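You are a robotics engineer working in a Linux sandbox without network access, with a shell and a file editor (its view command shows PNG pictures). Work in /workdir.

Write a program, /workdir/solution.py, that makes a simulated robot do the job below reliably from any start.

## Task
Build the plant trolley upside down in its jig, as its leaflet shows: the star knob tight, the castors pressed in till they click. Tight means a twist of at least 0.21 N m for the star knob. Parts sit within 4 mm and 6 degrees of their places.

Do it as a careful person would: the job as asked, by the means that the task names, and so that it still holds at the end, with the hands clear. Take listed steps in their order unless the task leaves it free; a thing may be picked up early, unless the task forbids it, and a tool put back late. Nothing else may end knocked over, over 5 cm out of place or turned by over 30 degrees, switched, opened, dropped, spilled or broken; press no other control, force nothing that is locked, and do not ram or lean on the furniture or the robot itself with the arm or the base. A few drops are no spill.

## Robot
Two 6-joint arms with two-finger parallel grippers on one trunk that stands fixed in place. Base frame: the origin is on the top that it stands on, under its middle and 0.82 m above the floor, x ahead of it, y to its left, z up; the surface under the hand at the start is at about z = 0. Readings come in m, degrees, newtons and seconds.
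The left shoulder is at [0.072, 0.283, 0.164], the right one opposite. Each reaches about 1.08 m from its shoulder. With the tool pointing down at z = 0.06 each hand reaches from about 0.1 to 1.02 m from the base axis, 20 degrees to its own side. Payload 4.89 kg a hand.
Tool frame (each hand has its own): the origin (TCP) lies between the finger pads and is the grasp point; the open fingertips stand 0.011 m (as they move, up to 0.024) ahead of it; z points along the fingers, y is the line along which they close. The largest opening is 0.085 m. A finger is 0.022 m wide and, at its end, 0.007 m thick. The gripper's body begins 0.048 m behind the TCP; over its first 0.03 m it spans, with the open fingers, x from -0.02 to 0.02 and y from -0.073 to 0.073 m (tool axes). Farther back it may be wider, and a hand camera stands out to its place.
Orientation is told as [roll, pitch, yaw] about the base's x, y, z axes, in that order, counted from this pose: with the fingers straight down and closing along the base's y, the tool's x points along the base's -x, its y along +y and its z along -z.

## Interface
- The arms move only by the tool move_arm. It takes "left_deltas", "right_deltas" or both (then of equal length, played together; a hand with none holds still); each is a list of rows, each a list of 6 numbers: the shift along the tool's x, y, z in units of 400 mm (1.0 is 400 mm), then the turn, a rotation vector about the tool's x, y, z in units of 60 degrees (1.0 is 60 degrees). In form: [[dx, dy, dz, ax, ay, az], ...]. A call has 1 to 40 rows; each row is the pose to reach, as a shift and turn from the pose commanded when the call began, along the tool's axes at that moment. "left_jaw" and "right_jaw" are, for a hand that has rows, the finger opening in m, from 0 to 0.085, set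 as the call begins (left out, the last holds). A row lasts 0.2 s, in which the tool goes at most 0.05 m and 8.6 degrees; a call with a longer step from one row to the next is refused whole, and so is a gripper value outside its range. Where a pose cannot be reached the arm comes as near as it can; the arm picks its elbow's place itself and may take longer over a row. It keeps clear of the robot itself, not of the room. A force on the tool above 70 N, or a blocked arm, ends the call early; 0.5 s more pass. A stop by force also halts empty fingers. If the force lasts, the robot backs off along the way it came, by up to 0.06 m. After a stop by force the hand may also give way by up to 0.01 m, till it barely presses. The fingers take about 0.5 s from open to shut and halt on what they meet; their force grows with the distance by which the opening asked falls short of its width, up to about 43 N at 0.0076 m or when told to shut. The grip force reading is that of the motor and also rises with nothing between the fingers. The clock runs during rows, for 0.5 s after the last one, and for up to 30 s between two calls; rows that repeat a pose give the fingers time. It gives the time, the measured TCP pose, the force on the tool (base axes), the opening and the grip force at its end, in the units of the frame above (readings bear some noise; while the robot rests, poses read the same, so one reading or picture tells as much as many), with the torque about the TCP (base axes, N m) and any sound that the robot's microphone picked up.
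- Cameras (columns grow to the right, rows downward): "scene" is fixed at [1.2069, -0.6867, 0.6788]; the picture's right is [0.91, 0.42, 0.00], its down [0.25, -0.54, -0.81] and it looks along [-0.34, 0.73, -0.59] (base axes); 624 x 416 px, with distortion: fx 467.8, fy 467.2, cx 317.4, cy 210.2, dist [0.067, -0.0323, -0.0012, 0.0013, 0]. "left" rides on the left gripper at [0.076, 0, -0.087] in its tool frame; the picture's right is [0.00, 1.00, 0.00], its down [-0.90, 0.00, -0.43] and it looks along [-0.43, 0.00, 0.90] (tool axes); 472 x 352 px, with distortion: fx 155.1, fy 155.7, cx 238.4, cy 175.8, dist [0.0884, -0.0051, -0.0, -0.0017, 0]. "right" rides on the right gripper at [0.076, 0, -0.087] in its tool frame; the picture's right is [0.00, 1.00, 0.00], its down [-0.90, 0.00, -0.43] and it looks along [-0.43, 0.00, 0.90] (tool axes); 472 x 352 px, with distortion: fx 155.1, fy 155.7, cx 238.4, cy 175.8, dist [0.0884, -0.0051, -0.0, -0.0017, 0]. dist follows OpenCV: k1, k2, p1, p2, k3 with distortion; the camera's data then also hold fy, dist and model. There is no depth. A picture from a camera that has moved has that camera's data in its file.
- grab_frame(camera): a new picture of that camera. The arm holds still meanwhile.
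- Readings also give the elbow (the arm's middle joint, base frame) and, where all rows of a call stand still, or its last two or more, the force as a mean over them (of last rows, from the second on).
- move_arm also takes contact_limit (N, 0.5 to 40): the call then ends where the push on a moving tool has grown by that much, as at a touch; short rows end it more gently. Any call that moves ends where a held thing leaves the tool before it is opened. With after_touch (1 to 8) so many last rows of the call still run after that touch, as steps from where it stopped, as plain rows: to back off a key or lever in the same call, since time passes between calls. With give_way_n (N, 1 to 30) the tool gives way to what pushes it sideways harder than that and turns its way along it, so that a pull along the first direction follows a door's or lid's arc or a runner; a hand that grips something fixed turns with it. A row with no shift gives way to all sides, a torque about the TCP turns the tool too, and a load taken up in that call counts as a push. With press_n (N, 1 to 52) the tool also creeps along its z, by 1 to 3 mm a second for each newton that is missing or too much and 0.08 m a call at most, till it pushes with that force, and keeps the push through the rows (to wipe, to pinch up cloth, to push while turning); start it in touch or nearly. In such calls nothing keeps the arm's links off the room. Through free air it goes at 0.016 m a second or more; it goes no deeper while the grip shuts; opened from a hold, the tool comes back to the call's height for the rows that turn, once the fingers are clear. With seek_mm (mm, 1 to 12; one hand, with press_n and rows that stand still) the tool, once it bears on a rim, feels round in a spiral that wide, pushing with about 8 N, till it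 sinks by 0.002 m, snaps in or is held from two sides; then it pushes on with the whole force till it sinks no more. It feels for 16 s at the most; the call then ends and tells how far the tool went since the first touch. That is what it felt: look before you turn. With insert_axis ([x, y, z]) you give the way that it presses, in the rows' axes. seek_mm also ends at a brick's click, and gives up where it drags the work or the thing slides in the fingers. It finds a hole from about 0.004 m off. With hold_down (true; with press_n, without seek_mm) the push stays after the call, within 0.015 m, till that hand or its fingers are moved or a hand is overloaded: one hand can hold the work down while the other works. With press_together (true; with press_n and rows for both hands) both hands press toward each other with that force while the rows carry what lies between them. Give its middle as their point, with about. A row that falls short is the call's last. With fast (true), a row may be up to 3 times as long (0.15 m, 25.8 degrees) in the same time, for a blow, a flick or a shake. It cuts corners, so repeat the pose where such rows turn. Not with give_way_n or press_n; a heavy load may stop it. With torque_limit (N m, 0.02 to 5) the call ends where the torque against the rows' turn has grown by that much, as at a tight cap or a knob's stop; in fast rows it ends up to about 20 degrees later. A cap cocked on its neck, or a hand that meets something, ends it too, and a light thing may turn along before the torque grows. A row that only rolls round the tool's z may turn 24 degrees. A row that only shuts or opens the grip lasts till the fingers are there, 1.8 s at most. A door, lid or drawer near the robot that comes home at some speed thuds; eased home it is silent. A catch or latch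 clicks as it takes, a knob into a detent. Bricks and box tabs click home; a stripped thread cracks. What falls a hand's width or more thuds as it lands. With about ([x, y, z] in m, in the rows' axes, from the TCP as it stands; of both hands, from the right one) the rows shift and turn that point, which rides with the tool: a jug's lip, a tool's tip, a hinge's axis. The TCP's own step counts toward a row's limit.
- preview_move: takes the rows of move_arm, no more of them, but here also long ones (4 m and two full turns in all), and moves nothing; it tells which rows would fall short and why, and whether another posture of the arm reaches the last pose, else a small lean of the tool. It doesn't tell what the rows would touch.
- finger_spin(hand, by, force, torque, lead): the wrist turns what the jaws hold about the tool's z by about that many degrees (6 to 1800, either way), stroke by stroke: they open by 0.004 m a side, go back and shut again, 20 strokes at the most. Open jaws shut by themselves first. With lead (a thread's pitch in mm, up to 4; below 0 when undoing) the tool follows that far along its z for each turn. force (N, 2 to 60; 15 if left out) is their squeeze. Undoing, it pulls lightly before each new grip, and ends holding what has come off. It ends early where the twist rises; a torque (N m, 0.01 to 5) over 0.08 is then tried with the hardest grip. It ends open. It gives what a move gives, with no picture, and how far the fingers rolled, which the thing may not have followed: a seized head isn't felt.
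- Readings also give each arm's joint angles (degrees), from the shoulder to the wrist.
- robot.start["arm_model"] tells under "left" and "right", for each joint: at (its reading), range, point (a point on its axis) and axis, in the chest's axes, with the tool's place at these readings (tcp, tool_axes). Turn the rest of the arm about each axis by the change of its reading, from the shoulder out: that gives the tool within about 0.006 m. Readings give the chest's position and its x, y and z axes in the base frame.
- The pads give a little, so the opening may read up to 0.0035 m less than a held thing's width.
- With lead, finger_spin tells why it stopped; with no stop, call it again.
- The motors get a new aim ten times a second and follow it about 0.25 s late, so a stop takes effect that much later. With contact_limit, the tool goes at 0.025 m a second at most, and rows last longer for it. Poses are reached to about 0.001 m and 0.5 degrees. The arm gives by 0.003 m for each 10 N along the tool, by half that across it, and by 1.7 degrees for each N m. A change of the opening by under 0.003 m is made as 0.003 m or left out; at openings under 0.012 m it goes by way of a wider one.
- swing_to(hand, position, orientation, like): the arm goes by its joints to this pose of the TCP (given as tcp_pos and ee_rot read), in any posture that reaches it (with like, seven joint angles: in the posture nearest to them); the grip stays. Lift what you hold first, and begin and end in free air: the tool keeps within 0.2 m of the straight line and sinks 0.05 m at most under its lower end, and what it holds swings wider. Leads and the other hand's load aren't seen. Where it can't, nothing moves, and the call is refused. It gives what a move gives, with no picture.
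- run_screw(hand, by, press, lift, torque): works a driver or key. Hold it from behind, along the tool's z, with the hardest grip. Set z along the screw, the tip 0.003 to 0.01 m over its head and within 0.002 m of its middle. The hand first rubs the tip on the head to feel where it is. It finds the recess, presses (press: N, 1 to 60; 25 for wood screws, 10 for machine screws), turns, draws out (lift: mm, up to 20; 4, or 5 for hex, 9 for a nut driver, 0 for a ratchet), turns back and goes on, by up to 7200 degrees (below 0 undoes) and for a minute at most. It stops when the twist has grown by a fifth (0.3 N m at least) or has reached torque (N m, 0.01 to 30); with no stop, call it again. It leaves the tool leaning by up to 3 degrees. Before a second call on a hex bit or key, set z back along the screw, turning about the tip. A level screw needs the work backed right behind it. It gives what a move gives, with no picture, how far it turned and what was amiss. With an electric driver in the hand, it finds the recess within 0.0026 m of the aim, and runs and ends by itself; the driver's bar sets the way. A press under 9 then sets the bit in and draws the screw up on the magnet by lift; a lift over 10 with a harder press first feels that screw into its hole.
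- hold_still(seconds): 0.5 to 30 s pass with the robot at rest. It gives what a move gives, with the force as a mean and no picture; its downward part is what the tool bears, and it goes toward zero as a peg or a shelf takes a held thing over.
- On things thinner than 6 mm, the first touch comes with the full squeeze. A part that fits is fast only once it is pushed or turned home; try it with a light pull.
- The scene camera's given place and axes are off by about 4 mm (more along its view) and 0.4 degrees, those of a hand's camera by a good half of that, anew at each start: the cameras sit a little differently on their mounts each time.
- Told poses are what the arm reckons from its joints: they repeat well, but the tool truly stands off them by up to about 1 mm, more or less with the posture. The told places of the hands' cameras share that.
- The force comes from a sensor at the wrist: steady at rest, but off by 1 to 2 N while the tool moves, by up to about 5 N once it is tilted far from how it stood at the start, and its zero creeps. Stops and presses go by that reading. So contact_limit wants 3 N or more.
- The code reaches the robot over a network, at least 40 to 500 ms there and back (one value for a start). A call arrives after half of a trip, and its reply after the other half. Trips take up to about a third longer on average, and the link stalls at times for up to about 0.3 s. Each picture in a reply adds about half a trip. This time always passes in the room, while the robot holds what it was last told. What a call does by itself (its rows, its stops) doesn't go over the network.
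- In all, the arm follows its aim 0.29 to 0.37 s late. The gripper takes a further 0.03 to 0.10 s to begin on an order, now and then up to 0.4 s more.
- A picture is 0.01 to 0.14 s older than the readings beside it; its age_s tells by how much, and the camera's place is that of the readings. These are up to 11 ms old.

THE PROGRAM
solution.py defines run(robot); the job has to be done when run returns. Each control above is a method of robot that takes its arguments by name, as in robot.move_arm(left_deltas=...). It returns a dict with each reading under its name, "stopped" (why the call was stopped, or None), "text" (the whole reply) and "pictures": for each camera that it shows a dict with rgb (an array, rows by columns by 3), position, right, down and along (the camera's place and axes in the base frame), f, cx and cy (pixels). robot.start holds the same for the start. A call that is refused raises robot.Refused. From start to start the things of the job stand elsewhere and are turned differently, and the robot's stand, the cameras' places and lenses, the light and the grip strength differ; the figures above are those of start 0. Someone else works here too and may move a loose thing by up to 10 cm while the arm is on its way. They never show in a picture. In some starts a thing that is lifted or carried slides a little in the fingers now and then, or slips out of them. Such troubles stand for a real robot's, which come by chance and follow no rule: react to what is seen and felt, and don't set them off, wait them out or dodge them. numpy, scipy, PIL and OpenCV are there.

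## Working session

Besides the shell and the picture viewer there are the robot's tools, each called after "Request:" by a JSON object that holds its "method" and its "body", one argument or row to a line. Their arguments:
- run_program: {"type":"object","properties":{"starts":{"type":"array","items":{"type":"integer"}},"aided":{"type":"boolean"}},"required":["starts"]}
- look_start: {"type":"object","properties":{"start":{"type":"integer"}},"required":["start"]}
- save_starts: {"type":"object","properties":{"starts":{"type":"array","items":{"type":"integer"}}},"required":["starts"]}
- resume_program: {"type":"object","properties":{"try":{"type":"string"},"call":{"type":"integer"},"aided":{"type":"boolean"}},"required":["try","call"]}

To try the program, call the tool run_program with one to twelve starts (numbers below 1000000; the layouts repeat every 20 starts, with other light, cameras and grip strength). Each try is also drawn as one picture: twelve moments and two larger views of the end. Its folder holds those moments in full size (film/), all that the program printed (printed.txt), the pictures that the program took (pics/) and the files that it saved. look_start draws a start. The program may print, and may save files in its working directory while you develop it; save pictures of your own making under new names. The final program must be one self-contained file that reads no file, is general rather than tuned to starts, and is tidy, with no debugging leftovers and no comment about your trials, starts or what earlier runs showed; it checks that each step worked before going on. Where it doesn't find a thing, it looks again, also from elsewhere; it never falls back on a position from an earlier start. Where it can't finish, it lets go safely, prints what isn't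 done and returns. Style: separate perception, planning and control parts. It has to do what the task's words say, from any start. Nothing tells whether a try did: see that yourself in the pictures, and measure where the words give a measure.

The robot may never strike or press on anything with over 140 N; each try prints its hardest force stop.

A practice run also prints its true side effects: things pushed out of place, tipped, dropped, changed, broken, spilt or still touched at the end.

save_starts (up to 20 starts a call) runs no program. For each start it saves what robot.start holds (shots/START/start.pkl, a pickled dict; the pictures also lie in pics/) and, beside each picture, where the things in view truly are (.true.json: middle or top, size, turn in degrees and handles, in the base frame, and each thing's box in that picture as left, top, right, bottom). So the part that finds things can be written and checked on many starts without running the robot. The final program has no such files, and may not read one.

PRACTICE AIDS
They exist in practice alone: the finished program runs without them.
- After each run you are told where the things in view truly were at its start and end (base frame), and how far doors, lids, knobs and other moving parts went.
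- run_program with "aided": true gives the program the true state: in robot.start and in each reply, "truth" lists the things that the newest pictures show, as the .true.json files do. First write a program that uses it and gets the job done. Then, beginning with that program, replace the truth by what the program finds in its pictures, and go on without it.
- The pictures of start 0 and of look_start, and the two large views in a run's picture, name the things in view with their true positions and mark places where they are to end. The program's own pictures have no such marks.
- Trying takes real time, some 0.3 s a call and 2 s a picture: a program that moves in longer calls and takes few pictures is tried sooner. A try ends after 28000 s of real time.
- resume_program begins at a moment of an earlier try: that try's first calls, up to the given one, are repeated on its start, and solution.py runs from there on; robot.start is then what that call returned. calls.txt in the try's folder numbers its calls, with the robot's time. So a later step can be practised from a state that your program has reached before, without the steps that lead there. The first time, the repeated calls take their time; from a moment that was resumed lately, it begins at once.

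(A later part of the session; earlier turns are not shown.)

View /tmp/m.png

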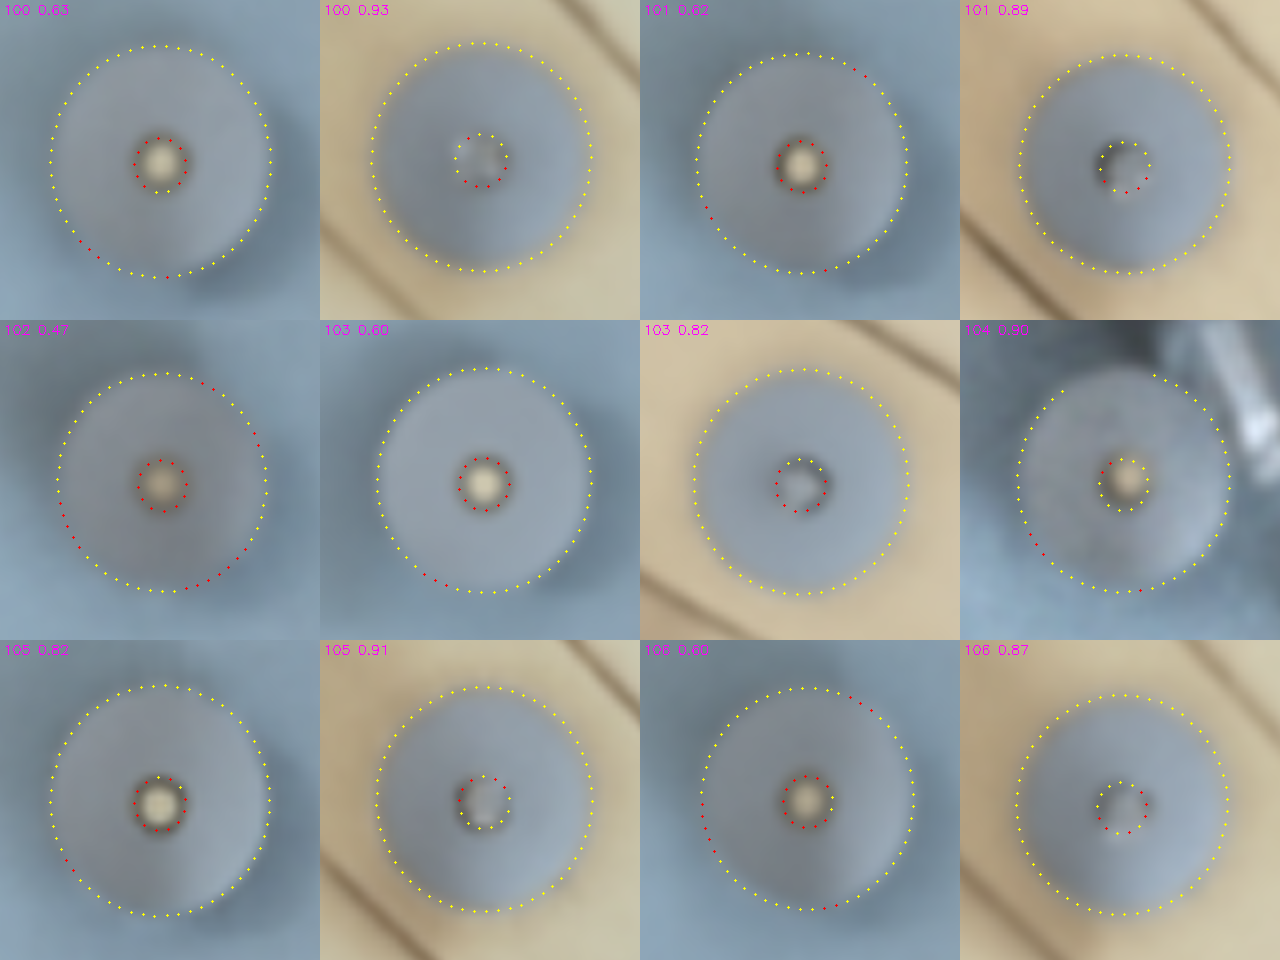

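```bash
cd /workdir && wc -l src/*.py && cat build.sh && cat src/0_head.py
```

```text
  453 src/0_head.py
  584 src/1_perception.py
  352 src/2_planning.py
  174 src/3_control.py
  338 src/4_job.py
 1901 total
#!/bin/bash
# ./build.sh [tail files...]
cd /workdir; cat src/[0-9]_*.py "$@" > solution.py; python3 -m py_compile solution.py && wc -l solution.py
"""Builds the plant trolley upside down in its jig.

The file has five parts: geometry, the kit's shapes, perception, planning and control.
The job at its end strings them together. Lengths are in m, angles in degrees, forces in N,
and a pose is a 4 x 4 matrix in the robot's base frame.
"""
import contextlib
import copy
import functools
import itertools
from dataclasses import dataclass, field, replace

import cv2
import numpy as np
from scipy.optimize import least_squares
from scipy.spatial import ConvexHull, KDTree
from scipy.spatial.transform import Rotation


# ======================================================================================
# Geometry
# ======================================================================================

UP = np.array([0.0, 0.0, 1.0])
FINGERS_DOWN = np.diag([-1.0, 1.0, -1.0, 1.0])
inverse = np.linalg.inv
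length = np.linalg.norm


def frame(x=0.0, y=0.0, z=0.0, yaw=0.0, pitch=0.0, roll=0.0):
    pose = np.eye(4)
    pose[:3, :3] = Rotation.from_euler('xyz', [roll, pitch, yaw], degrees=True).as_matrix()
    pose[:3, 3] = x, y, z
    return pose


def place(pose):
    return pose[..., :3, 3]


def heading(pose):
    return np.degrees(np.arctan2(pose[1, 0], pose[0, 0]))


def tilt(pose):
    return np.degrees(np.arccos(np.clip(pose[2, 2], -1, 1)))


def levelled(pose):
    return frame(*place(pose), yaw=heading(pose))


def shifted(pose, shift):
    moved = pose.copy()
    moved[..., :3, 3] += shift
    return moved


def twisted(pose, twist):
    """The pose moved by a shift and a rotation vector along its own axes; for many twists, many poses."""
    twist = np.asarray(twist, float)
    step = np.tile(np.eye(4), twist.shape[:-1] + (1, 1))
    step[..., :3, :3] = Rotation.from_rotvec(twist[..., 3:]).as_matrix()
    step[..., :3, 3] = twist[..., :3]
    return pose @ step


def turned(pose, turns):
    return pose @ np.array([frame(yaw=turn) for turn in turns])


def twist_between(first, second):
    step = inverse(first) @ second
    return np.r_[place(step), Rotation.from_matrix(step[:3, :3]).as_rotvec()]


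def carried(pose, points):
    """Points given in a pose's own axes, in the axes of its parent."""
    return np.asarray(points) @ np.swapaxes(pose[..., :3, :3], -1, -2) + place(pose)[..., None, :]


def unit(vectors):
    return vectors / np.maximum(length(vectors, axis=-1, keepdims=True), 1e-12)


def wrapped(angle):
    return (angle + 180) % 360 - 180


def circle(radius, z=0.0, x=0.0, y=0.0, count=32):
    angles = np.linspace(0, 2 * np.pi, count, endpoint=False)
    return np.c_[x + radius * np.cos(angles), y + radius * np.sin(angles), np.full(count, z)]


def cylinder(radius, low, high, x=0.0, y=0.0):
    return np.vstack([circle(radius, low, x, y), circle(radius, high, x, y)])


def cuboid(low, high, steps=(2, 2, 2)):
    return np.array(list(itertools.product(*map(np.linspace, low, high, steps))))


def crosses(points, eye, planes, grow=0.0, nearest=0.0):
    """Which lines of sight from points to an eye pass through a convex solid."""
    outside = points @ planes[:, :3].T + planes[:, 3] - grow
    rate = (eye - points) @ planes[:, :3].T
    at = -outside / np.where(np.abs(rate) < 1e-12, 1e-12, rate)
    enters = np.where(rate < -1e-12, at, -np.inf).max(axis=1)
    leaves = np.where(rate >= -1e-12, at, np.inf).min(axis=1)
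    return np.maximum(enters, nearest) < np.minimum(leaves, 1.0)


def all_round(count):
    """Directions spread evenly over a sphere."""
    z, angles = np.linspace(-1, 1, count), np.arange(count) * np.pi * (3 - np.sqrt(5))
    return np.c_[np.sqrt(1 - z * z) * np.cos(angles), np.sqrt(1 - z * z) * np.sin(angles), z]


@dataclass
class Box:
    pose: np.ndarray
    half: np.ndarray

    @staticmethod
    def around(pose, low, high):
        low, high = np.array(low), np.array(high)
        return Box(pose @ frame(*(low + high) / 2), (high - low) / 2)

    def distance(self, points):
        beyond = np.abs((points - place(self.pose)) @ self.pose[:3, :3]) - self.half
        return length(np.maximum(beyond, 0), axis=-1) + np.minimum(beyond.max(axis=-1), 0)


# ======================================================================================
# The kit and the gripper
# ======================================================================================

# Colour directions in which a shape stands out from what surrounds it.
GREENER = (-0.5, 1.0, -0.5)
REDDER = (0.9, 0.2, -0.4)
BLUER = (-0.7, 0.0, 0.7)
LIGHTER = (0.58, 0.58, 0.58)
DARKER = (-0.58, -0.58, -0.58)
ANY = (0.0, 0.0, 0.0)


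class Piece:
    """A convex solid or a flat mark of a part: its stuff, and the contrast that its outline shows."""

    def __init__(self, cloud, stuff=None, contrast=None, hole=False):
        self.cloud, self.stuff, self.contrast, self.hole = np.asarray(cloud, float), stuff, contrast, hole
        _, extents, axes = np.linalg.svd(self.cloud - self.cloud[0], full_matrices=False)
        self.solid, self.normal = extents[2] > 1e-6, axes[2]
        self.planes = np.unique(ConvexHull(self.cloud).equations.round(7), axis=0) if self.solid else None


def surface_points(pieces, count=4000):
    """Points spread over the outside of a part's solids, with their normals and the stuff at each."""
    solids = [piece for piece in pieces if piece.solid]
    hulls = [ConvexHull(piece.cloud) for piece in solids]
    corners = np.vstack([hull.points[hull.simplices] for hull in hulls])
    areas = length(np.cross(corners[:, 1] - corners[:, 0], corners[:, 2] - corners[:, 0]), axis=1)
    faces = np.searchsorted(np.cumsum(areas), (np.arange(count) + 0.5) / count * areas.sum())
    points = np.einsum('ij,ijk->ik', np.random.default_rng(0).dirichlet(np.ones(3), count), corners[faces])
    normals = np.vstack([hull.equations[:, :3] for hull in hulls])[faces]
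    stuffs = np.concatenate([[piece.stuff] * hull.nsimplex for piece, hull in zip(solids, hulls)])[faces]
    bare = np.all([((points + 1e-4 * normals) @ piece.planes[:, :3].T + piece.planes[:, 3]).max(axis=1) > 0
                   for piece in solids], axis=0)
    return points[bare], normals[bare], stuffs[bare]


class Appearance:
    """A few points of a part's surface, and how much area each of them shows to an eye in any direction."""

    DIRECTIONS = all_round(400)

    def __init__(self, pieces, count=260):
        points, normals, stuffs = surface_points(pieces)
        chosen, gaps = [], np.full(len(points), np.inf)
        for _ in range(count):
            chosen.append(gaps.argmax())
            gaps = np.minimum(gaps, length(points - points[chosen[-1]], axis=1))
        shares = np.bincount(KDTree(points[chosen]).query(points)[1], minlength=count) / len(points)
        self.points, self.stuffs, normals = points[chosen], stuffs[chosen], normals[chosen]
        self.areas = 4 * shares * np.maximum(self.DIRECTIONS @ normals.T, 0)
        for piece in pieces:
            if piece.solid:
                self.areas *= [~crosses(self.points + 0.0005 * normals, eye, piece.planes) for eye in self.DIRECTIONS]
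            elif piece.hole:
                away = self.points - piece.cloud.mean(axis=0)
                self.areas[:, (length(away, axis=1) < np.ptp(piece.cloud[:, 0]) / 2) & (np.abs(away[:, 2]) < 1e-4)] *= -1


@dataclass(eq=False)
class Kind:
    """A kind of part. Its origin lies on its axis, and z points up when it is fitted."""
    name: str
    pieces: list
    turns: tuple = (0,)         # turns about z that leave it the same
    count: int = 1
    stands: float = 0.0         # height of the origin over the board as the kit is laid out
    droop: float = 0.0          # how far it leans as it is laid out
    patches: tuple = ()         # what gives it away: a stuff, how large a patch of it shows, and at what z
    width: float = 0.0          # between the finger pads, which close along its y
    grasps: tuple = ()          # where the fingers may end: along x, and their lowest corner's depth under the origin
    bite: float = 1.0           # how far over that corner the pads may first meet it
    pinches: tuple = ()         # ways to take it lying: a frame between the pads, which close along its y, and the width
    rests: tuple = ((0, 0),)    # roll and pitch at which it can be left on the board
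    tumbles: float = 170.0      # how far it tips over when it falls
    travel: float = 0.0         # from first meeting its seat to sitting in it
    slack: float = 0.0025       # how far over its seat it may be let go

    def __post_init__(self):
        self.cloud = np.vstack([piece.cloud for piece in self.pieces])
        self.low, self.high = self.cloud.min(axis=0), self.cloud.max(axis=0)
        self.middle = (self.low + self.high) / 2

    def appearance(self):
        return Appearance(self.pieces)

    def whole(self):
        """The same kind, known by all its edges and not just those that show best when it is upright."""
        return replace(self, pieces=[Piece(piece.cloud, piece.stuff, piece.contrast or ANY, piece.hole) for piece in self.pieces])

    def edges(self, pose):
        return self if pose[2, 2] > 0.97 else self.whole


ROUND = tuple(range(0, 360, 15))
BOARD_THICKNESS = 0.012
BEAM_HEIGHT = 0.024
BOLT_HEIGHT = 0.011             # over the beams' top
HOLE_PITCH = 0.115              # from the bolt to each castor hole
HOLE_RADIUS = 0.0077
AXLE = (0.015, 0.0, 0.0263)     # of a castor's wheels
TYRE_RADIUS, TYRE_GAP = 0.020, 0.021
JIG_BLOCKS = ((0, 0, 0.153, 0.019), (-0.059, 0, 0.012, 0.032), (0.059, 0, 0.012, 0.032))   # middles and half sizes
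LEAFLET_SLOPE = 59.0
BOARD_COLOUR = (140, 163, 180)


def slab(low, high, stuff, contrast):
    """A block, known by its top face."""
    return [Piece(cuboid(low, high, (15, 5, 2)), stuff), Piece(cuboid(high, low, (2, 2, 1)), stuff, contrast)]


def beam_pieces():
    holes = [Piece(circle(HOLE_RADIUS, x=x), 'wood', LIGHTER, hole=True) for x in (-HOLE_PITCH, HOLE_PITCH)]
    return holes + slab((-0.14, -0.022, -BEAM_HEIGHT), (0.14, 0.022, 0), 'wood', REDDER)


def washer_pieces():
    hole = [Piece(circle(0.0035, z), 'steel', ANY, hole=True) for z in (0, -0.003)]
    return hole + [Piece(cylinder(0.015, -0.003, 0), 'steel'), Piece(circle(0.015), 'steel', ANY)]


def knob_pieces():
    lobes = [cylinder(0.0048, -0.009, 0, x, y) for y, x, _ in circle(0.0124, count=5)]
    core = [cylinder(0.0132, -0.009, 0), cylinder(0.008, -0.021, -0.009)]
    return [Piece(cloud, 'green', GREENER) for cloud in lobes + core] + [Piece(circle(0.003, -0.021), 'green', GREENER, hole=True)]


def guard_pieces():
    top = cuboid((-0.022, -0.0255, -0.003), (0.0295, 0.0255, 0))
    sides = [cuboid((-0.022, 0.0225, -0.018), (0.0295, 0.0255, -0.003)) * (1, side, 1) for side in (1, -1)]
    end = cuboid((0.0255, -0.0225, -0.018), (0.0295, 0.0225, -0.003))
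    return ([Piece(cloud, 'green') for cloud in [top, end] + sides] + [Piece(top[top[:, 2] == 0], 'green', GREENER)]
            + [Piece(circle(HOLE_RADIUS, z), 'green', GREENER, hole=True) for z in (0, -0.003)])


def socket_pieces():
    bore = [Piece(circle(0.0047, z), 'white', ANY, hole=True) for z in (0, -0.026)]
    return bore + [Piece(cylinder(0.011, -0.006, 0), 'white'), Piece(cylinder(0.007, -0.026, -0.006), 'white'),
                   Piece(circle(0.011), 'white', ANY)]


def castor_pieces():
    tyre = np.vstack([cylinder(TYRE_RADIUS, 0.0112, 0.0177), cylinder(0.0193, 0.0105, 0.0184)])
    fork, tail = (carried(frame(0.0292, 0, 0.0265, pitch=-10.6), cuboid((back, -0.0064, -0.0076), (0, 0.0064, 0.0076)))
                  for back in (-0.028, -0.002))
    pieces = [Piece(cylinder(0.0086, 0.0015, 0.0245), 'dark', DARKER), Piece(fork, 'dark'), Piece(tail, 'dark', DARKER),
              Piece(cylinder(0.0085, 0, 0.0015), 'steel'),
              Piece(np.vstack([cylinder(0.0036, -0.018, 0), circle(0.002, -0.020)]), 'steel')]
    for side in (frame(*AXLE, roll=roll) for roll in (90, -90)):
        pieces += [Piece(carried(side, tyre), 'tyre', ANY), Piece(carried(side, cylinder(0.0143, 0.018, 0.019)), 'dark'),
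                   Piece(carried(side, circle(0.0143, 0.019)), 'dark', DARKER)]
    return pieces


BOARD = Kind('board', slab((-0.155, -0.43, -BOARD_THICKNESS), (0.155, 0.43, 0), None, BLUER))
LEAFLET = Kind('leaflet', slab((-0.309, -0.21, -0.003), (0, 0.21, 0), None, ANY))
HOLE = Kind('hole', [Piece(circle(HOLE_RADIUS), None, LIGHTER, hole=True)], ROUND,
            stands=BEAM_HEIGHT, patches=(('shade', 0.015, 0),))
STUDDED_BEAM = Kind('studded beam', beam_pieces(), (0, 180), stands=BEAM_HEIGHT)
CROSS_BEAM = Kind('cross beam', beam_pieces() + [Piece(circle(0.004), 'wood', LIGHTER, hole=True)], (0, 180),
                  stands=BEAM_HEIGHT, width=0.044, grasps=((-0.047, 0.019), (0.047, 0.019)), travel=BEAM_HEIGHT,
                  pinches=((frame(x=0.047, z=-0.012), 0.044),), tumbles=8.0)
WASHER = Kind('washer', washer_pieces(), ROUND, stands=0.015, patches=(('steel', 0.03, 0),),
              width=0.030, grasps=((0, 0.0058), (0, 0.0036)), bite=0.0028, travel=BOLT_HEIGHT, slack=0.005,
              pinches=((frame(z=-0.0015), 0.030), (frame(x=0.009, z=-0.0015, roll=90), 0.003)), tumbles=25.0)
KNOB = Kind('star knob', knob_pieces(), tuple(range(0, 360, 72)), stands=0.021, patches=(('green', 0.032, -0.005),),
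            width=0.033, grasps=((0, 0.012),), travel=0.008,
            pinches=((frame(y=0.002, z=-0.0065, yaw=90), 0.033), (frame(z=-0.016, yaw=90), 0.016),
                     (frame(z=-0.0105, roll=90), 0.021)),
            rests=((0, 0), (60, 0), (85, 0), (180, 0)))
GUARD = Kind('end guard', guard_pieces(), count=4, stands=0.018, patches=(('green', 0.06, -0.008),),
             width=0.051, grasps=((0.003, 0.012), (-0.006, 0.011), (-0.011, 0.009)), bite=0.005, travel=0.015,
             pinches=((frame(x=0.004, z=-0.009), 0.051), (frame(x=0.004, z=-0.002, yaw=90), 0.0515)),
             rests=((0, 0), (90, 0), (-90, 0), (0, 90), (180, 0)))
SOCKET = Kind('socket', socket_pieces(), ROUND, count=4, stands=0.028, patches=(('shade', 0.01, -0.002), ('white', 0.026, -0.004)),
              width=0.022, grasps=((0, 0.0085), (0, 0.0055)), bite=0.0025, travel=0.020, slack=0.004,
              pinches=((frame(z=-0.004), 0.022), (frame(z=-0.018), 0.014), (frame(z=-0.013, roll=90), 0.026)),
              rests=((0, 0), (0, 79), (0, 100), (0, 180)))
CASTOR = Kind('castor', castor_pieces(), count=4, stands=0.0235, droop=2.0, patches=(('dark', 0.04, 0.024),),
              width=0.038, grasps=((0.009, -0.014),), travel=0.020, slack=0.005,
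              pinches=((frame(*AXLE), 0.038),) + tuple((frame(*AXLE, pitch=pitch) @ frame(y=side * 0.0145, yaw=90), 0.040)
                                                       for pitch in range(0, 180, 45) for side in (1, -1)),
              rests=((0, -52), (0, 88), (90, 0), (-90, 0)))
LOOSE_KINDS = (CROSS_BEAM, WASHER, KNOB, GUARD, SOCKET, CASTOR)
FASTENED_KINDS = (KNOB, CASTOR)

PAD_WIDTH = 0.022
FULL_OPENING = 0.085
CAMERA_IN_TOOL = frame(0.076, 0.0, -0.087, pitch=-25.6) @ frame(yaw=90)


def fingertip_reach(opening):
    """How far the fingertips stand ahead of the TCP."""
    return np.interp(opening, [0.022, 0.03, 0.044, 0.055, 0.07, 0.085], [0.0243, 0.0237, 0.0223, 0.0206, 0.0165, 0.011])


def gripper_pieces(opening):
    """The gripper as its camera sees it, in the tool's axes."""
    tip, gap = fingertip_reach(opening), opening / 2
    pad = cuboid((-0.011, gap + 0.001, tip - 0.037), (0.011, gap + 0.008, tip))
    root = cuboid((-0.014, gap, tip - 0.048), (0.014, gap + 0.026, tip - 0.038))
    back = np.vstack([root, cuboid((-0.007, gap + 0.005, tip - 0.012), (0.007, gap + 0.014, tip - 0.011))])
    link = np.vstack([root, cuboid((-0.02, 0.01, -0.07), (0.02, 0.07, -0.06))])
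    clouds = [cloud * (1, side, 1) for cloud in (pad, back, link) for side in (1, -1)]
    return [Piece(cloud) for cloud in clouds + [cuboid((-0.022, -0.07, -0.09), (0.022, 0.07, -0.05))]]


@dataclass(eq=False)
class Part:
    kind: Kind
    pose: np.ndarray
    fitted: bool = False
    lost: bool = False          # its pose is only where it was last known to be
    astray: bool = False        # it has left its place in the kit
    fast: bool = False          # it has clicked in or been screwed tight
    failed: list = field(default_factory=list)      # tool poses at which it could not be taken

    @property
    def box(self):
        return Box.around(self.pose, self.kind.low, self.kind.high)

    @property
    def cloud(self):
        return carried(self.pose, self.kind.cloud)

    @property
    def middle(self):
        return place(self.box.pose)


@dataclass(eq=False)
class Seat:
    """Where a part belongs, or may wait: a pose on the part that carries it."""
    kind: Kind
    base: Part
    offset: np.ndarray
    final: bool = True

    @property
    def pose(self):
        return self.base.pose @ self.offset

    @property
    def turns(self):
        """The turns about z at which a part may be put there."""
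        return ROUND if self.kind is KNOB and self.final else self.kind.turns

    def turned(self, turn):
        return replace(self, offset=self.offset @ frame(yaw=turn))

    def holds(self, part):
        """Whether a part is in this seat. A knob or a castor may have some way to go yet."""
        misses = np.array([twist_between(pose, part.pose) for pose in turned(self.pose, self.turns)])
        if part.fast:
            return length(misses[0, :3]) < 0.008
        near = length(misses[0, :2]) < 0.0035 and -0.003 < misses[0, 2] < {KNOB: 0.013, CASTOR: 0.005}.get(self.kind, 0.002)
        return near and np.degrees(length(misses[:, 3:], axis=1).min()) < (9 if self.turns is ROUND else 4)


@dataclass
class Load:
    """A part in a gripper, with its pose in the tool's axes and its width between the pads."""
    part: Part
    hold: np.ndarray
    width: float
    match: float = 0.0          # how well a picture bore that pose out when it was taken
    doubts: int = 0             # from 2 on it is not fitted from this hold, from 4 on it is put down anywhere


def fixture(pose, low, high):
    return Part(Kind('fixture', slab(low, high, 'wood', None)), pose, fitted=True)


@dataclass
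class World:
    """What is known of the bench."""
    board: Part
    leaflet: Part
    parts: list = field(default_factory=list)
    fixtures: list = field(default_factory=list)

    @property
    def floor(self):
        return place(self.board.pose)[2]

    def ground(self, points):
        """The height of the board or the table under these points."""
        local = carried(inverse(self.board.pose), points)
        return self.floor - BOARD_THICKNESS * (np.abs(local[..., :2]) > BOARD.high[:2]).any(axis=-1)

    def all(self, kind):
        return [part for part in self.parts if part.kind is kind]

    def loose(self, kind):
        return [part for part in self.all(kind) if not part.fitted]

    def things(self, without=None):
        return [part for part in self.parts if part is not without and not part.lost] + self.fixtures + [self.leaflet]

    def near(self, point, without=None):
        return [thing for thing in self.things(without) if thing.box.distance(point) < 0.15]

    def add_fixtures(self):
        """Notes the racks, the washer's post and the jig's blocks, from the parts that they hold."""
        across, along = self.board.pose[:3, :2].T
        for kind, half, margin, top in ((CASTOR, 0.019, 0.025, -0.0015), (SOCKET, 0.0175, 0.021, -0.0115), (WASHER, 0.008, 0.008, -0.003)):
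            rest = sorted(self.all(kind), key=lambda part: place(part.pose) @ along)
            while rest:
                first = place(rest[0].pose)
                row = [part for part in rest if abs((place(part.pose) - first) @ across) < half]
                rest = [part for part in rest if part not in row]
                span = (place(row[-1].pose) - first) @ along
                self.fixtures.append(fixture(frame(*first, heading(self.board.pose)),
                                             (-half, -margin, -kind.stands), (half, span + margin, top)))
        for beam, (x, y, half_x, half_y) in itertools.product(self.all(STUDDED_BEAM), JIG_BLOCKS):
            self.fixtures.append(fixture(beam.pose @ frame(x, y, -BEAM_HEIGHT), (-half_x, -half_y, 0), (half_x, half_y, 0.010)))
```

```bash
cd /workdir && sed -n 1,420p src/1_perception.py
```

```text
# ======================================================================================
# Perception
# ======================================================================================

FAINTEST_EDGE = 5.0             # grey levels a pixel
GREYS = {'white', 'steel', 'tyre', 'dark'}
BLEED = 0.4                     # pixels by which a light patch may look wider than it is


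class View:
    """A picture with its camera's geometry and the things that stand in the camera's way."""

    def __init__(self, picture, told, mount=np.zeros(6), screens=(), side=None):
        self.rgb = cv2.GaussianBlur(np.asarray(picture['rgb'], np.float32)[..., :3], (0, 0), 0.6)
        self.focal = np.array([picture['f'], picture.get('fy', picture['f'])])
        self.centre = np.array([picture['cx'], picture['cy']])
        self.lens = np.array(picture.get('dist', np.zeros(5)), float)
        self.told, self.screens, self.side = told, list(screens), side
        self.remount(mount)

    @staticmethod
    def of_scene(picture):
        told = frame(*picture['position'])
        left, _, right = np.linalg.svd(np.array([picture['right'], picture['down'], picture['along']]).T)
        told[:3, :3] = left @ right
        return View(picture, told)

    @staticmethod
    def of_hand(picture, tool, opening, mount, side):
        """The camera's place follows from the tool's pose, so that what it sees is placed as the fingers need it."""
        return View(picture, tool @ CAMERA_IN_TOOL, mount, [(tool, gripper_pieces(opening))], side)

    def remount(self, mount):
        self.pose = twisted(self.told, mount)

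    def among(self, parts):
        """The same view, knowing that these parts may hide what lies behind them."""
        view = copy.copy(self)
        view.screens = self.screens + [(part.pose, part.kind.pieces) for part in parts]
        return view

    def balance(self, board):
        """Scales the colours so that the kit's board has its usual one."""
        grid = np.stack(np.meshgrid(np.linspace(-1, 1, 60), np.linspace(-1, 1, 60), [0]), -1).reshape(-1, 3)
        points = carried(board.pose, grid * BOARD.high)
        pixels = self.project(points)
        weights = self.shows(points) / length(points - place(self.pose), axis=1) ** 2
        colours = self.colours(pixels)
        weights *= colours[:, 2] > 1.04 * colours[:, 0]
        weights *= colours[:, 2] > 0.95 * colours[:, 1]
        if np.count_nonzero(weights) > 20:
            order = np.argsort(colours.sum(axis=1))
            share = np.cumsum(weights[order]) / weights.sum()
            lit = order[(share > 0.5) & (share <= 0.9) & (weights[order] > 0)]
            if len(lit):
                scaled = self.rgb * (BOARD_COLOUR / np.median(colours[lit], axis=0)).astype(np.float32)
                clipped = np.clip((self.rgb - 235) / 15, 0, 1)
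                self.rgb = scaled + clipped * (scaled.max(axis=-1, keepdims=True) - scaled)

    def flat(self, points):
        local = (points - place(self.pose)) @ self.pose[:3, :3]
        return local[..., :2] / np.maximum(local[..., 2:], 1e-3)

    def project(self, points):
        x, y = np.moveaxis(np.clip(self.flat(points), -2.5, 2.5), -1, 0)
        k1, k2, p1, p2, k3 = self.lens
        square = x * x + y * y
        bounded = np.minimum(square, 4.0)
        scale = 1 + bounded * (k1 + bounded * (k2 + bounded * k3))
        bent = [x * scale + 2 * p1 * x * y + p2 * (square + 2 * x * x),
                y * scale + p1 * (square + 2 * y * y) + 2 * p2 * x * y]
        return np.stack(bent, axis=-1) * self.focal + self.centre

    def colours(self, pixels, image=None):
        image = self.rgb if image is None else image
        flat = pixels.reshape(-1, 2).astype(np.float32)
        padded = np.vstack([flat, np.zeros((-len(flat) % 512 + 512, 2), np.float32)]).reshape(-1, 512, 2)
        values = cv2.remap(image, padded, None, cv2.INTER_LINEAR, borderMode=cv2.BORDER_REPLICATE)
        return values.reshape(-1, 3)[:len(flat)].reshape(pixels.shape[:-1] + (3,))

    def shows(self, points):
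        """Which points lie in the picture with nothing known in front of them."""
        pixels = self.project(points)
        seen = np.all((pixels > 3) & (pixels < np.array(self.rgb.shape[1::-1]) - 4), axis=-1)
        seen &= (points - place(self.pose)) @ self.pose[:3, 2] > 0.01
        for pose, pieces in self.screens:
            local, eye = carried(inverse(pose), points), place(inverse(pose) @ self.pose)
            for piece in pieces:
                if piece.solid:
                    seen &= ~crosses(local, eye, piece.planes, grow=0.001)
        return seen

    def silhouette(self, clouds):
        """Which pixels some convex solids cover."""
        covered = np.zeros(self.rgb.shape[:2], np.uint8)
        for cloud in clouds:
            ahead = cloud[np.abs(self.flat(cloud)).max(axis=1) < 2.5]
            if len(ahead):
                cv2.fillConvexPoly(covered, cv2.convexHull(self.project(ahead).round().astype(np.int32)), 1)
        return covered > 0

    def shows_well(self, kind, pose):
        """Whether the picture shows a whole part, and from above."""
        steep = unit(place(self.pose) - place(pose))[2] > 0.65
        return steep and self.shows(carried(pose, 0.2 * kind.middle + 0.8 * cuboid(kind.low, kind.high))).all()


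@dataclass
class Outline:
    """Samples of the edges that a part would show: points in its axes and normals in the picture."""
    points: np.ndarray
    normals: np.ndarray
    contrasts: np.ndarray
    owners: np.ndarray


def outline_of(view, kind, pose, spacing=1.5):
    eye = place(inverse(pose) @ view.pose)
    samples = [np.zeros((0, 9))]
    for number, piece in enumerate(kind.pieces):
        if piece.contrast is None or not piece.solid and abs(unit(eye - piece.cloud.mean(axis=0)) @ piece.normal) < 0.25:
            continue
        flat = view.flat(carried(pose, piece.cloud)) * view.focal
        order = cv2.convexHull(flat.astype(np.float32), returnPoints=False)[:, 0]
        order = np.r_[order, order[0]][::-1 if piece.hole else 1]
        run = np.r_[0, np.cumsum(length(np.diff(flat[order], axis=0), axis=1))]
        count = int(np.clip(run[-1] / spacing, 12, 160))
        steps = (np.arange(count) + 0.5) * run[-1] / count
        before, points, after = (np.stack([np.interp((steps + ahead) % run[-1], run, axis)
                                           for axis in piece.cloud[order].T], axis=1) for ahead in (-0.7, 0, 0.7))
        along = unit(view.project(carried(pose, after)) - view.project(carried(pose, before)))
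        seen = view.shows(carried(pose, points))
        for other in kind.pieces:
            if other.solid and other is not piece:
                blends = piece.solid and other.stuff == piece.stuff
                seen &= ~crosses(points, eye, other.planes, -0.0003, -1.0 if blends else 0.0)
        samples.append(np.c_[points, along[:, 1], -along[:, 0], np.tile(piece.contrast + (number,), (count, 1))][seen])
    samples = np.vstack(samples)
    return Outline(samples[:, :3], samples[:, 3:5], samples[:, 5:8], samples[:, 8].astype(int))


def edge_strength(view, pixels, outline):
    """How sharply the colour steps at these pixels (..., sample, 2) in the way the outline expects."""
    step = (view.colours(pixels - 0.7 * outline.normals) - view.colours(pixels + 0.7 * outline.normals)) / 1.4
    return np.where(outline.contrasts.any(axis=1), (step * outline.contrasts).sum(axis=-1), length(step, axis=-1))


def nearest_edges(view, pixels, outline, reach):
    """For each sample: how far along its normal the picture's edge lies, and how much to trust it."""
    offsets = np.arange(-reach - 0.5, reach + 0.75, 0.5)
    strength = edge_strength(view, pixels + offsets[:, None, None] * outline.normals, outline)
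    strength *= 200 / (view.colours(pixels).mean(axis=-1) + 50)
    inner, before, after = strength[1:-1], strength[:-2], strength[2:]
    peaks = np.where((inner >= before) & (inner >= after), inner, 0)
    best = (peaks * np.exp(-0.5 * (offsets[1:-1, None] / reach) ** 2)).argmax(axis=0), np.arange(len(pixels))
    bend = np.minimum(before[best] - 2 * inner[best] + after[best], -1e-6)
    gaps = offsets[1:-1][best[0]] + 0.25 * np.clip((before[best] - after[best]) / bend, -1, 1)
    return gaps, np.clip((peaks[best] - 0.6 * FAINTEST_EDGE) / (1.4 * FAINTEST_EDGE), 0, 1)


def tints(colours):
    """Lightness, and how warm and how green the colours are for it."""
    red, green, blue = np.moveaxis(colours, -1, 0)
    light = (red + green + blue) / 3 + 1
    return light, (red - blue) / light, (green - (red + blue) / 2) / light


def looks_like(stuff, colours):
    """Which colours could be this stuff, in light or shade."""
    light, warm, verdant = tints(colours)
    plain = (verdant < 0.12) & (warm < 0.2)
    return {'green': verdant > 0.09,
            'wood': (warm > -0.1) & (verdant < 0.15),
            'white': (verdant < 0.12) & (warm < 0.13) & (light > 80),
            'steel': plain,
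            'tyre': plain & (light > 45),
            'dark': plain & (light < 125),
            'paper': (warm > -0.08) & (warm < 0.3) & (np.abs(verdant) < 0.08) & (light > 80),
            None: light > 0}[stuff]


def stands_out_as(stuff, colours):
    """How much, from 0 to 1, the colours are this stuff rather than board, wood or shadow."""
    light, warm, verdant = tints(colours)
    grey = np.minimum.reduce([(0.1 - verdant) / 0.04, (0.15 - warm) / 0.08, (warm + 0.23) / 0.07])
    return np.clip({'green': (verdant - 0.1) / 0.1,
                    'wood': np.minimum((warm - 0.05) / 0.1, (0.15 - verdant) / 0.05),
                    'white': np.minimum(grey, (light - 100) / 80),
                    'steel': np.minimum(grey, (light - 70) / 50),
                    'tyre': np.minimum(grey, (light - 40) / 80),
                    'dark': np.minimum(grey, (140 - light) / 40),
                    'grey': grey,
                    'shade': np.minimum((140 - light) / 60, (0.15 - verdant) / 0.05)}[stuff], 0, 1)


def right_stuff(view, kind, pixels, outline):
    """Which samples have their piece's colour on its side of the outline."""
    colours = view.colours(pixels - 2.0 * outline.normals)
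    right = np.zeros(len(pixels), bool)
    for number in np.unique(outline.owners):
        own = outline.owners == number
        right[own] = looks_like(kind.pieces[number].stuff, colours[own])
    return right


def fit(views, kind, guess, spread, pivot=None, reaches=(3.0, 2.0, 2.0, 1.5)):
    """Moves a pose till the part's outline lies on the pictures' edges, allowing for light that bleeds over them.

    spread tells how far the pose may be off, as three shifts and three turns along the pivot's axes.
    Returns the pose and the share of the outline that the pictures bear out.
    """
    pivot = frame(*place(guess)) if pivot is None else pivot
    held = inverse(pivot) @ guess
    scale = np.r_[spread[:3], np.radians(spread[3:])]
    state = np.zeros(7)
    for reach in reaches:
        pose = twisted(pivot, state[:6] * scale) @ held
        nudged = twisted(pivot, (state[:6] + 0.01 * np.eye(6)) * scale) @ held
        slopes, gaps, trust, tinted, shares = [], [], [], [], []
        for view in views:
            outline = outline_of(view, kind, pose)
            pixels = view.project(carried(pose, outline.points))
            moves = ((view.project(carried(nudged, outline.points)) - pixels) * outline.normals).sum(axis=-1).T / 0.01
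            inner, outer = (view.colours(pixels + way * outline.normals).mean(axis=-1) for way in (-2.5, 2.5))
            bleed = BLEED * np.tanh((inner - outer) / 50)
            pixels += state[6] * bleed[:, None] * outline.normals
            found = nearest_edges(view, pixels, outline, reach)
            slopes.append(np.c_[moves, bleed])
            gaps.append(found[0])
            trust.append(found[1])
            tinted.append(right_stuff(view, kind, pixels, outline))
            shares.append(1 / np.maximum(np.bincount(outline.owners)[outline.owners], 12) ** 0.7)
        slopes, gaps, trust, tinted, shares = map(np.concatenate, (slopes, gaps, trust, tinted, shares))
        if len(gaps) < 10:
            return guess, 0.0
        step = np.zeros(7)
        for _ in range(5):
            weights = trust / (1 + ((gaps - slopes @ step) / (0.3 * reach)) ** 2) ** 2
            step = np.linalg.solve(slopes.T * weights @ slopes + np.eye(7), slopes.T * weights @ gaps - state)
        state += step
    leeway = 0.7 + 0.0005 * views[0].focal[0] / length(place(guess) - place(views[0].pose))
    borne_out = trust * tinted * (np.abs(gaps - slopes @ step) < leeway)
    return twisted(pivot, state[:6] * scale) @ held, float(np.average(borne_out, weights=shares))


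def sweep(view, kind, guess, radius, yaws=(0,), axes=np.eye(3)[:2]):
    """The pose near a guess, shifted along two axes and turned about the vertical, with the strongest edges."""
    pitch = max(length(place(guess) - place(view.pose)) / view.focal[0], radius / 12)
    steps = np.arange(-np.ceil(radius / pitch), np.ceil(radius / pitch) + 1) * pitch
    shifts = np.stack(np.meshgrid(steps, steps), axis=-1).reshape(-1, 2) @ axes
    best, best_pose = -np.inf, guess
    for yaw in yaws:
        pose = shifted(frame(yaw=yaw) @ shifted(guess, -place(guess)), place(guess))
        outline = outline_of(view, kind, pose, spacing=2.5)
        if len(outline.points) >= 8:
            strength = edge_strength(view, view.project(carried(pose, outline.points) + shifts[:, None]), outline)
            score = np.tanh(strength / (4 * FAINTEST_EDGE)).mean(axis=1)
            if score.max() > best:
                best, best_pose = score.max(), shifted(pose, shifts[score.argmax()])
    return best_pose


def top_view(view, pose, half, pitch):
    """The picture laid onto a level rectangle, with the points that its pixels stand for."""
    xs, ys = (np.arange(-extent, extent, pitch) for extent in half[:2])
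    grid = np.stack(np.meshgrid(xs, ys, [0.0], indexing='ij'), axis=-1)[:, :, 0]
    points = carried(pose, grid.reshape(-1, 3)).reshape(grid.shape)
    return view.colours(view.project(points)), points


def find_sheet(view, likeness, sheet, spots, turns, margin):
    """Where a flat rectangle has the most likeness just inside its edges and the least just outside."""
    middle, half = (sheet.high + sheet.low) / 2, (sheet.high - sheet.low) / 2
    grid = np.array(list(itertools.product(np.linspace(-1, 1, 12), np.linspace(-1, 1, 12), [0])))
    border = grid[np.abs(grid).max(axis=1) == 1]
    image = cv2.GaussianBlur(np.dstack([likeness] * 3).astype(np.float32), (0, 0), 1.5)
    image[[0, -1]] = image[:, [0, -1]] = 0.5
    best, pose = 0.25, None
    for turn in turns:
        within, beyond = (view.colours(view.project(carried(turn, middle + border * (half + way)) + spots[:, None]), image)
                          for way in (-margin, margin))
        score = (within - beyond)[..., 0].mean(axis=1)
        if score.max() > best:
            best, pose = score.max(), shifted(turn, spots[score.argmax()])
    return None if pose is None else Part(sheet, fit_sheet([view], sheet, pose))


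def fit_sheet(views, sheet, guess):
    return fit(views, sheet, guess, (0.01, 0.01, 0, 0, 0, 2), reaches=(12.0, 8.0, 5.0, 3.0, 2.0))[0]


def find_board(view):
    """The kit's board, cool-coloured on the warm table, or None."""
    cool = (view.rgb[..., 2] - view.rgb[..., 0]) / (view.rgb.mean(axis=-1) + 1)
    spots = itertools.product(np.arange(0.4, 1.1, 0.015), np.arange(-0.4, 0.4, 0.015), [BOARD_THICKNESS])
    turns = [frame(yaw=yaw) for yaw in range(-12, 13, 3)]
    return find_sheet(view, np.clip(1 + cool / 0.4, 0, 1), BOARD, np.array(list(spots)), turns, 0.015)


def find_leaflet(view, board):
    """The leaflet that leans behind the board, or None."""
    shifts = np.array(list(itertools.product(np.arange(-0.2, 0.01, 0.01), np.arange(-0.4, 0.4, 0.01), [0.0])))
    spots = carried(board.pose, shifts + BOARD.low * (1, 0, 1))
    turns = [frame(yaw=heading(board.pose) + yaw, pitch=LEAFLET_SLOPE) for yaw in range(-9, 10, 3)]
    return find_sheet(view, looks_like('paper', view.rgb), LEAFLET, spots, turns, 0.012)


def likely_spots(view, board, patch, height, most):
    """Points at a height over the board where the picture shows a patch of some stuff, the clearest first."""
    stuff, size, _ = patch
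    pitch = 0.002
    image, points = top_view(view, shifted(board.pose, UP * height), BOARD.high + 0.12, pitch)
    shown = view.shows(points.reshape(-1, 3)).reshape(points.shape[:2])
    likeness = (stands_out_as(stuff, image) * shown).astype(np.float32)
    centre, surround = (cv2.GaussianBlur(likeness, (0, 0), share * size / pitch) for share in (0.3, 0.6))
    clearness = (centre - surround) * shown * (unit(place(view.pose) - points)[..., 2] > 0.6)
    peaks = (clearness > 0.04) & (clearness == cv2.dilate(clearness, np.ones((9, 9))))
    return points[peaks][np.argsort(-clearness[peaks])][:most]


LEVEL_SPREAD = (0.005, 0.005, 0, 0, 0, 6)
LEAST_MATCH, SURE_MATCH = 0.5, 0.7


def recognise(view, kind, guess, radius):
    """The part standing upright with its middle near a guess, turned any way, and how well the picture bears it out."""
    middle = kind.middle * (1, 1, 0)
    span = 1 if kind.turns is ROUND else 360 // len(kind.turns)
    tries = []
    for yaw in range(0, span, 12):
        pose = frame(*place(guess), yaw=yaw) @ frame(*-middle) @ frame(pitch=kind.droop)
        tries.append(fit([view], kind, sweep(view, kind, pose, radius), LEVEL_SPREAD, reaches=(2.5, 1.5)))
    tries.sort(key=lambda found: -found[1])
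    return max((fit([view], kind, pose, LEVEL_SPREAD) for pose, _ in tries[:4]), key=lambda found: found[1])


def sight(view, part, world, radius=0.006):
    """Brings a resting part's pose up to date from a picture. Tells whether it is there."""
    view, edges = view.among(world.near(part.middle, part)), part.kind.edges(part.pose)
    yaws = range(-32, 33, 8) if edges is KNOB else (0,)
    pose, match = fit([view], edges, sweep(view, edges, part.pose, radius, yaws), LEVEL_SPREAD)
    if match > LEAST_MATCH:
        part.pose = pose
    return match > LEAST_MATCH


def sight_seat(view, seat, world):
    """Brings the pose of the part that carries a seat up to date, going by the seat's hole where it has one."""
    sight(view, seat.base, world, 0.004)
    if seat.kind in (GUARD, SOCKET):
        hole = shifted(seat.pose, -UP * place(seat.offset)[2])
        found, match = fit([view.among(world.near(place(hole), seat.base))], HOLE, hole, LEVEL_SPREAD)
        if match > LEAST_MATCH:
            seat.base.pose = shifted(seat.base.pose, place(found) - place(hole))


def stuff_maps(view, kind, world):
    """For each stuff of a kind: how much each pixel speaks for it (1) or against it (-1); 0 where a look-alike is known."""
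    stuffs = set(kind.appearance.stuffs)
    alike = {None} | stuffs | (GREYS if stuffs & GREYS else set())
    known = view.silhouette(carried(pose, piece.cloud) for pose, pieces in view.among(world.things()).screens
                            for piece in pieces if piece.solid and piece.stuff in alike)
    if 'wood' in stuffs:
        known |= ~view.silhouette([world.board.cloud])
    known[[0, -1]] = known[:, [0, -1]] = True
    maps = {stuff: np.where(known, 0.0, 2 * stands_out_as(stuff, view.rgb) - 1) for stuff in stuffs}
    return {stuff: cv2.GaussianBlur(image.astype(np.float32), (0, 0), 1.0) for stuff, image in maps.items()}


def stray_spots(views, kind, world, near, radius):
    """Points where the pictures show a kind's colours on nothing known, the clearest and the nearest first."""
    pitch, size = 0.003, np.sort(kind.high - kind.low)[1]
    plane = np.stack(np.meshgrid(*(np.arange(-half, half, pitch) for half in BOARD.high[:2] + 0.08), [0], indexing='ij'), -1)[:, :, 0]
    layers = np.array([carried(world.board.pose, plane + UP * height) for height in 0.3 * size + np.array([0, 0.012, 0.024])])
    total, count = np.zeros((2,) + layers.shape[:3], np.float32)
    for view in views:
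        likeness = np.clip(np.max(list(stuff_maps(view, kind, world).values()), axis=0) + 0.5, 0, 1)
        shown = view.shows(layers.reshape(-1, 3)).reshape(count.shape) & (unit(place(view.pose) - layers)[..., 2] > 0.6)
        total += shown * view.colours(view.project(layers), np.dstack([likeness] * 3))[..., 0] ** 3
        count += shown
    clearness = np.array([cv2.GaussianBlur(layer, (0, 0), 0.25 * size / pitch) - cv2.GaussianBlur(layer, (0, 0), 0.7 * size / pitch)
                          for layer in total / (count + 0.5)])
    clearness /= 1 + (layers[..., 2] - world.floor) / 0.2
    best = clearness.max(axis=0)
    peaks = np.argwhere((best > 0.02) & (best == cv2.dilate(best, np.ones((13, 13)))))
    spots = [(layers[clearness[:, i, j].argmax(), i, j], best[i, j]) for i, j in peaks]
    ranked = [(value / (1 + (length((spot - near)[:2]) / radius) ** 2), spot) for spot, value in spots]
    return [spot for value, spot in sorted(ranked, key=lambda item: -item[0]) if value > 0.015]


def coverage(views, maps, kind, poses):
    """For each pose, how well the part's silhouettes would cover its colours in the pictures."""
    look, total = kind.appearance, 0.0
    points = carried(poses, look.points)
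    for view, images in zip(views, maps):
        to_eye = np.einsum('ij,ijk->ik', place(view.pose) - points.mean(axis=1), poses[:, :3, :3])
        areas = look.areas[(to_eye @ look.DIRECTIONS.T).argmax(axis=1)]
        pixels = view.project(points).astype(np.float32)
        for stuff, image in images.items():
            own = look.stuffs == stuff
            total += (cv2.remap(image, pixels[:, own].copy(), None, cv2.INTER_LINEAR) * areas[:, own]).sum(axis=1)
    return total / len(views)


def climb(score, pivot, spread, count):
    """Scatters poses round a pivot and lets each climb a score; the weaker ones drop out. Returns the rest, best first."""
    random = np.random.default_rng(0)
    spread = np.r_[spread[:3], np.radians(spread[3:])]
    poses = twisted(pivot, random.normal(size=(count, 6)) * spread)
    scores = score(poses)
    for step in range(48):
        stride = np.minimum(spread, [0.005] * 3 + [0.3 * (step % 2)] * 3) * 0.95 ** step
        tried = twisted(poses, random.normal(size=(len(poses), 6)) * stride)
        gains = score(tried) - scores
        poses[gains > 0], scores = tried[gains > 0], scores + np.maximum(gains, 0)
        if step % 8 == 7:
            best = np.argsort(-scores)[:int(0.65 * len(scores))]
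            poses, scores = poses[best], scores[best]
```

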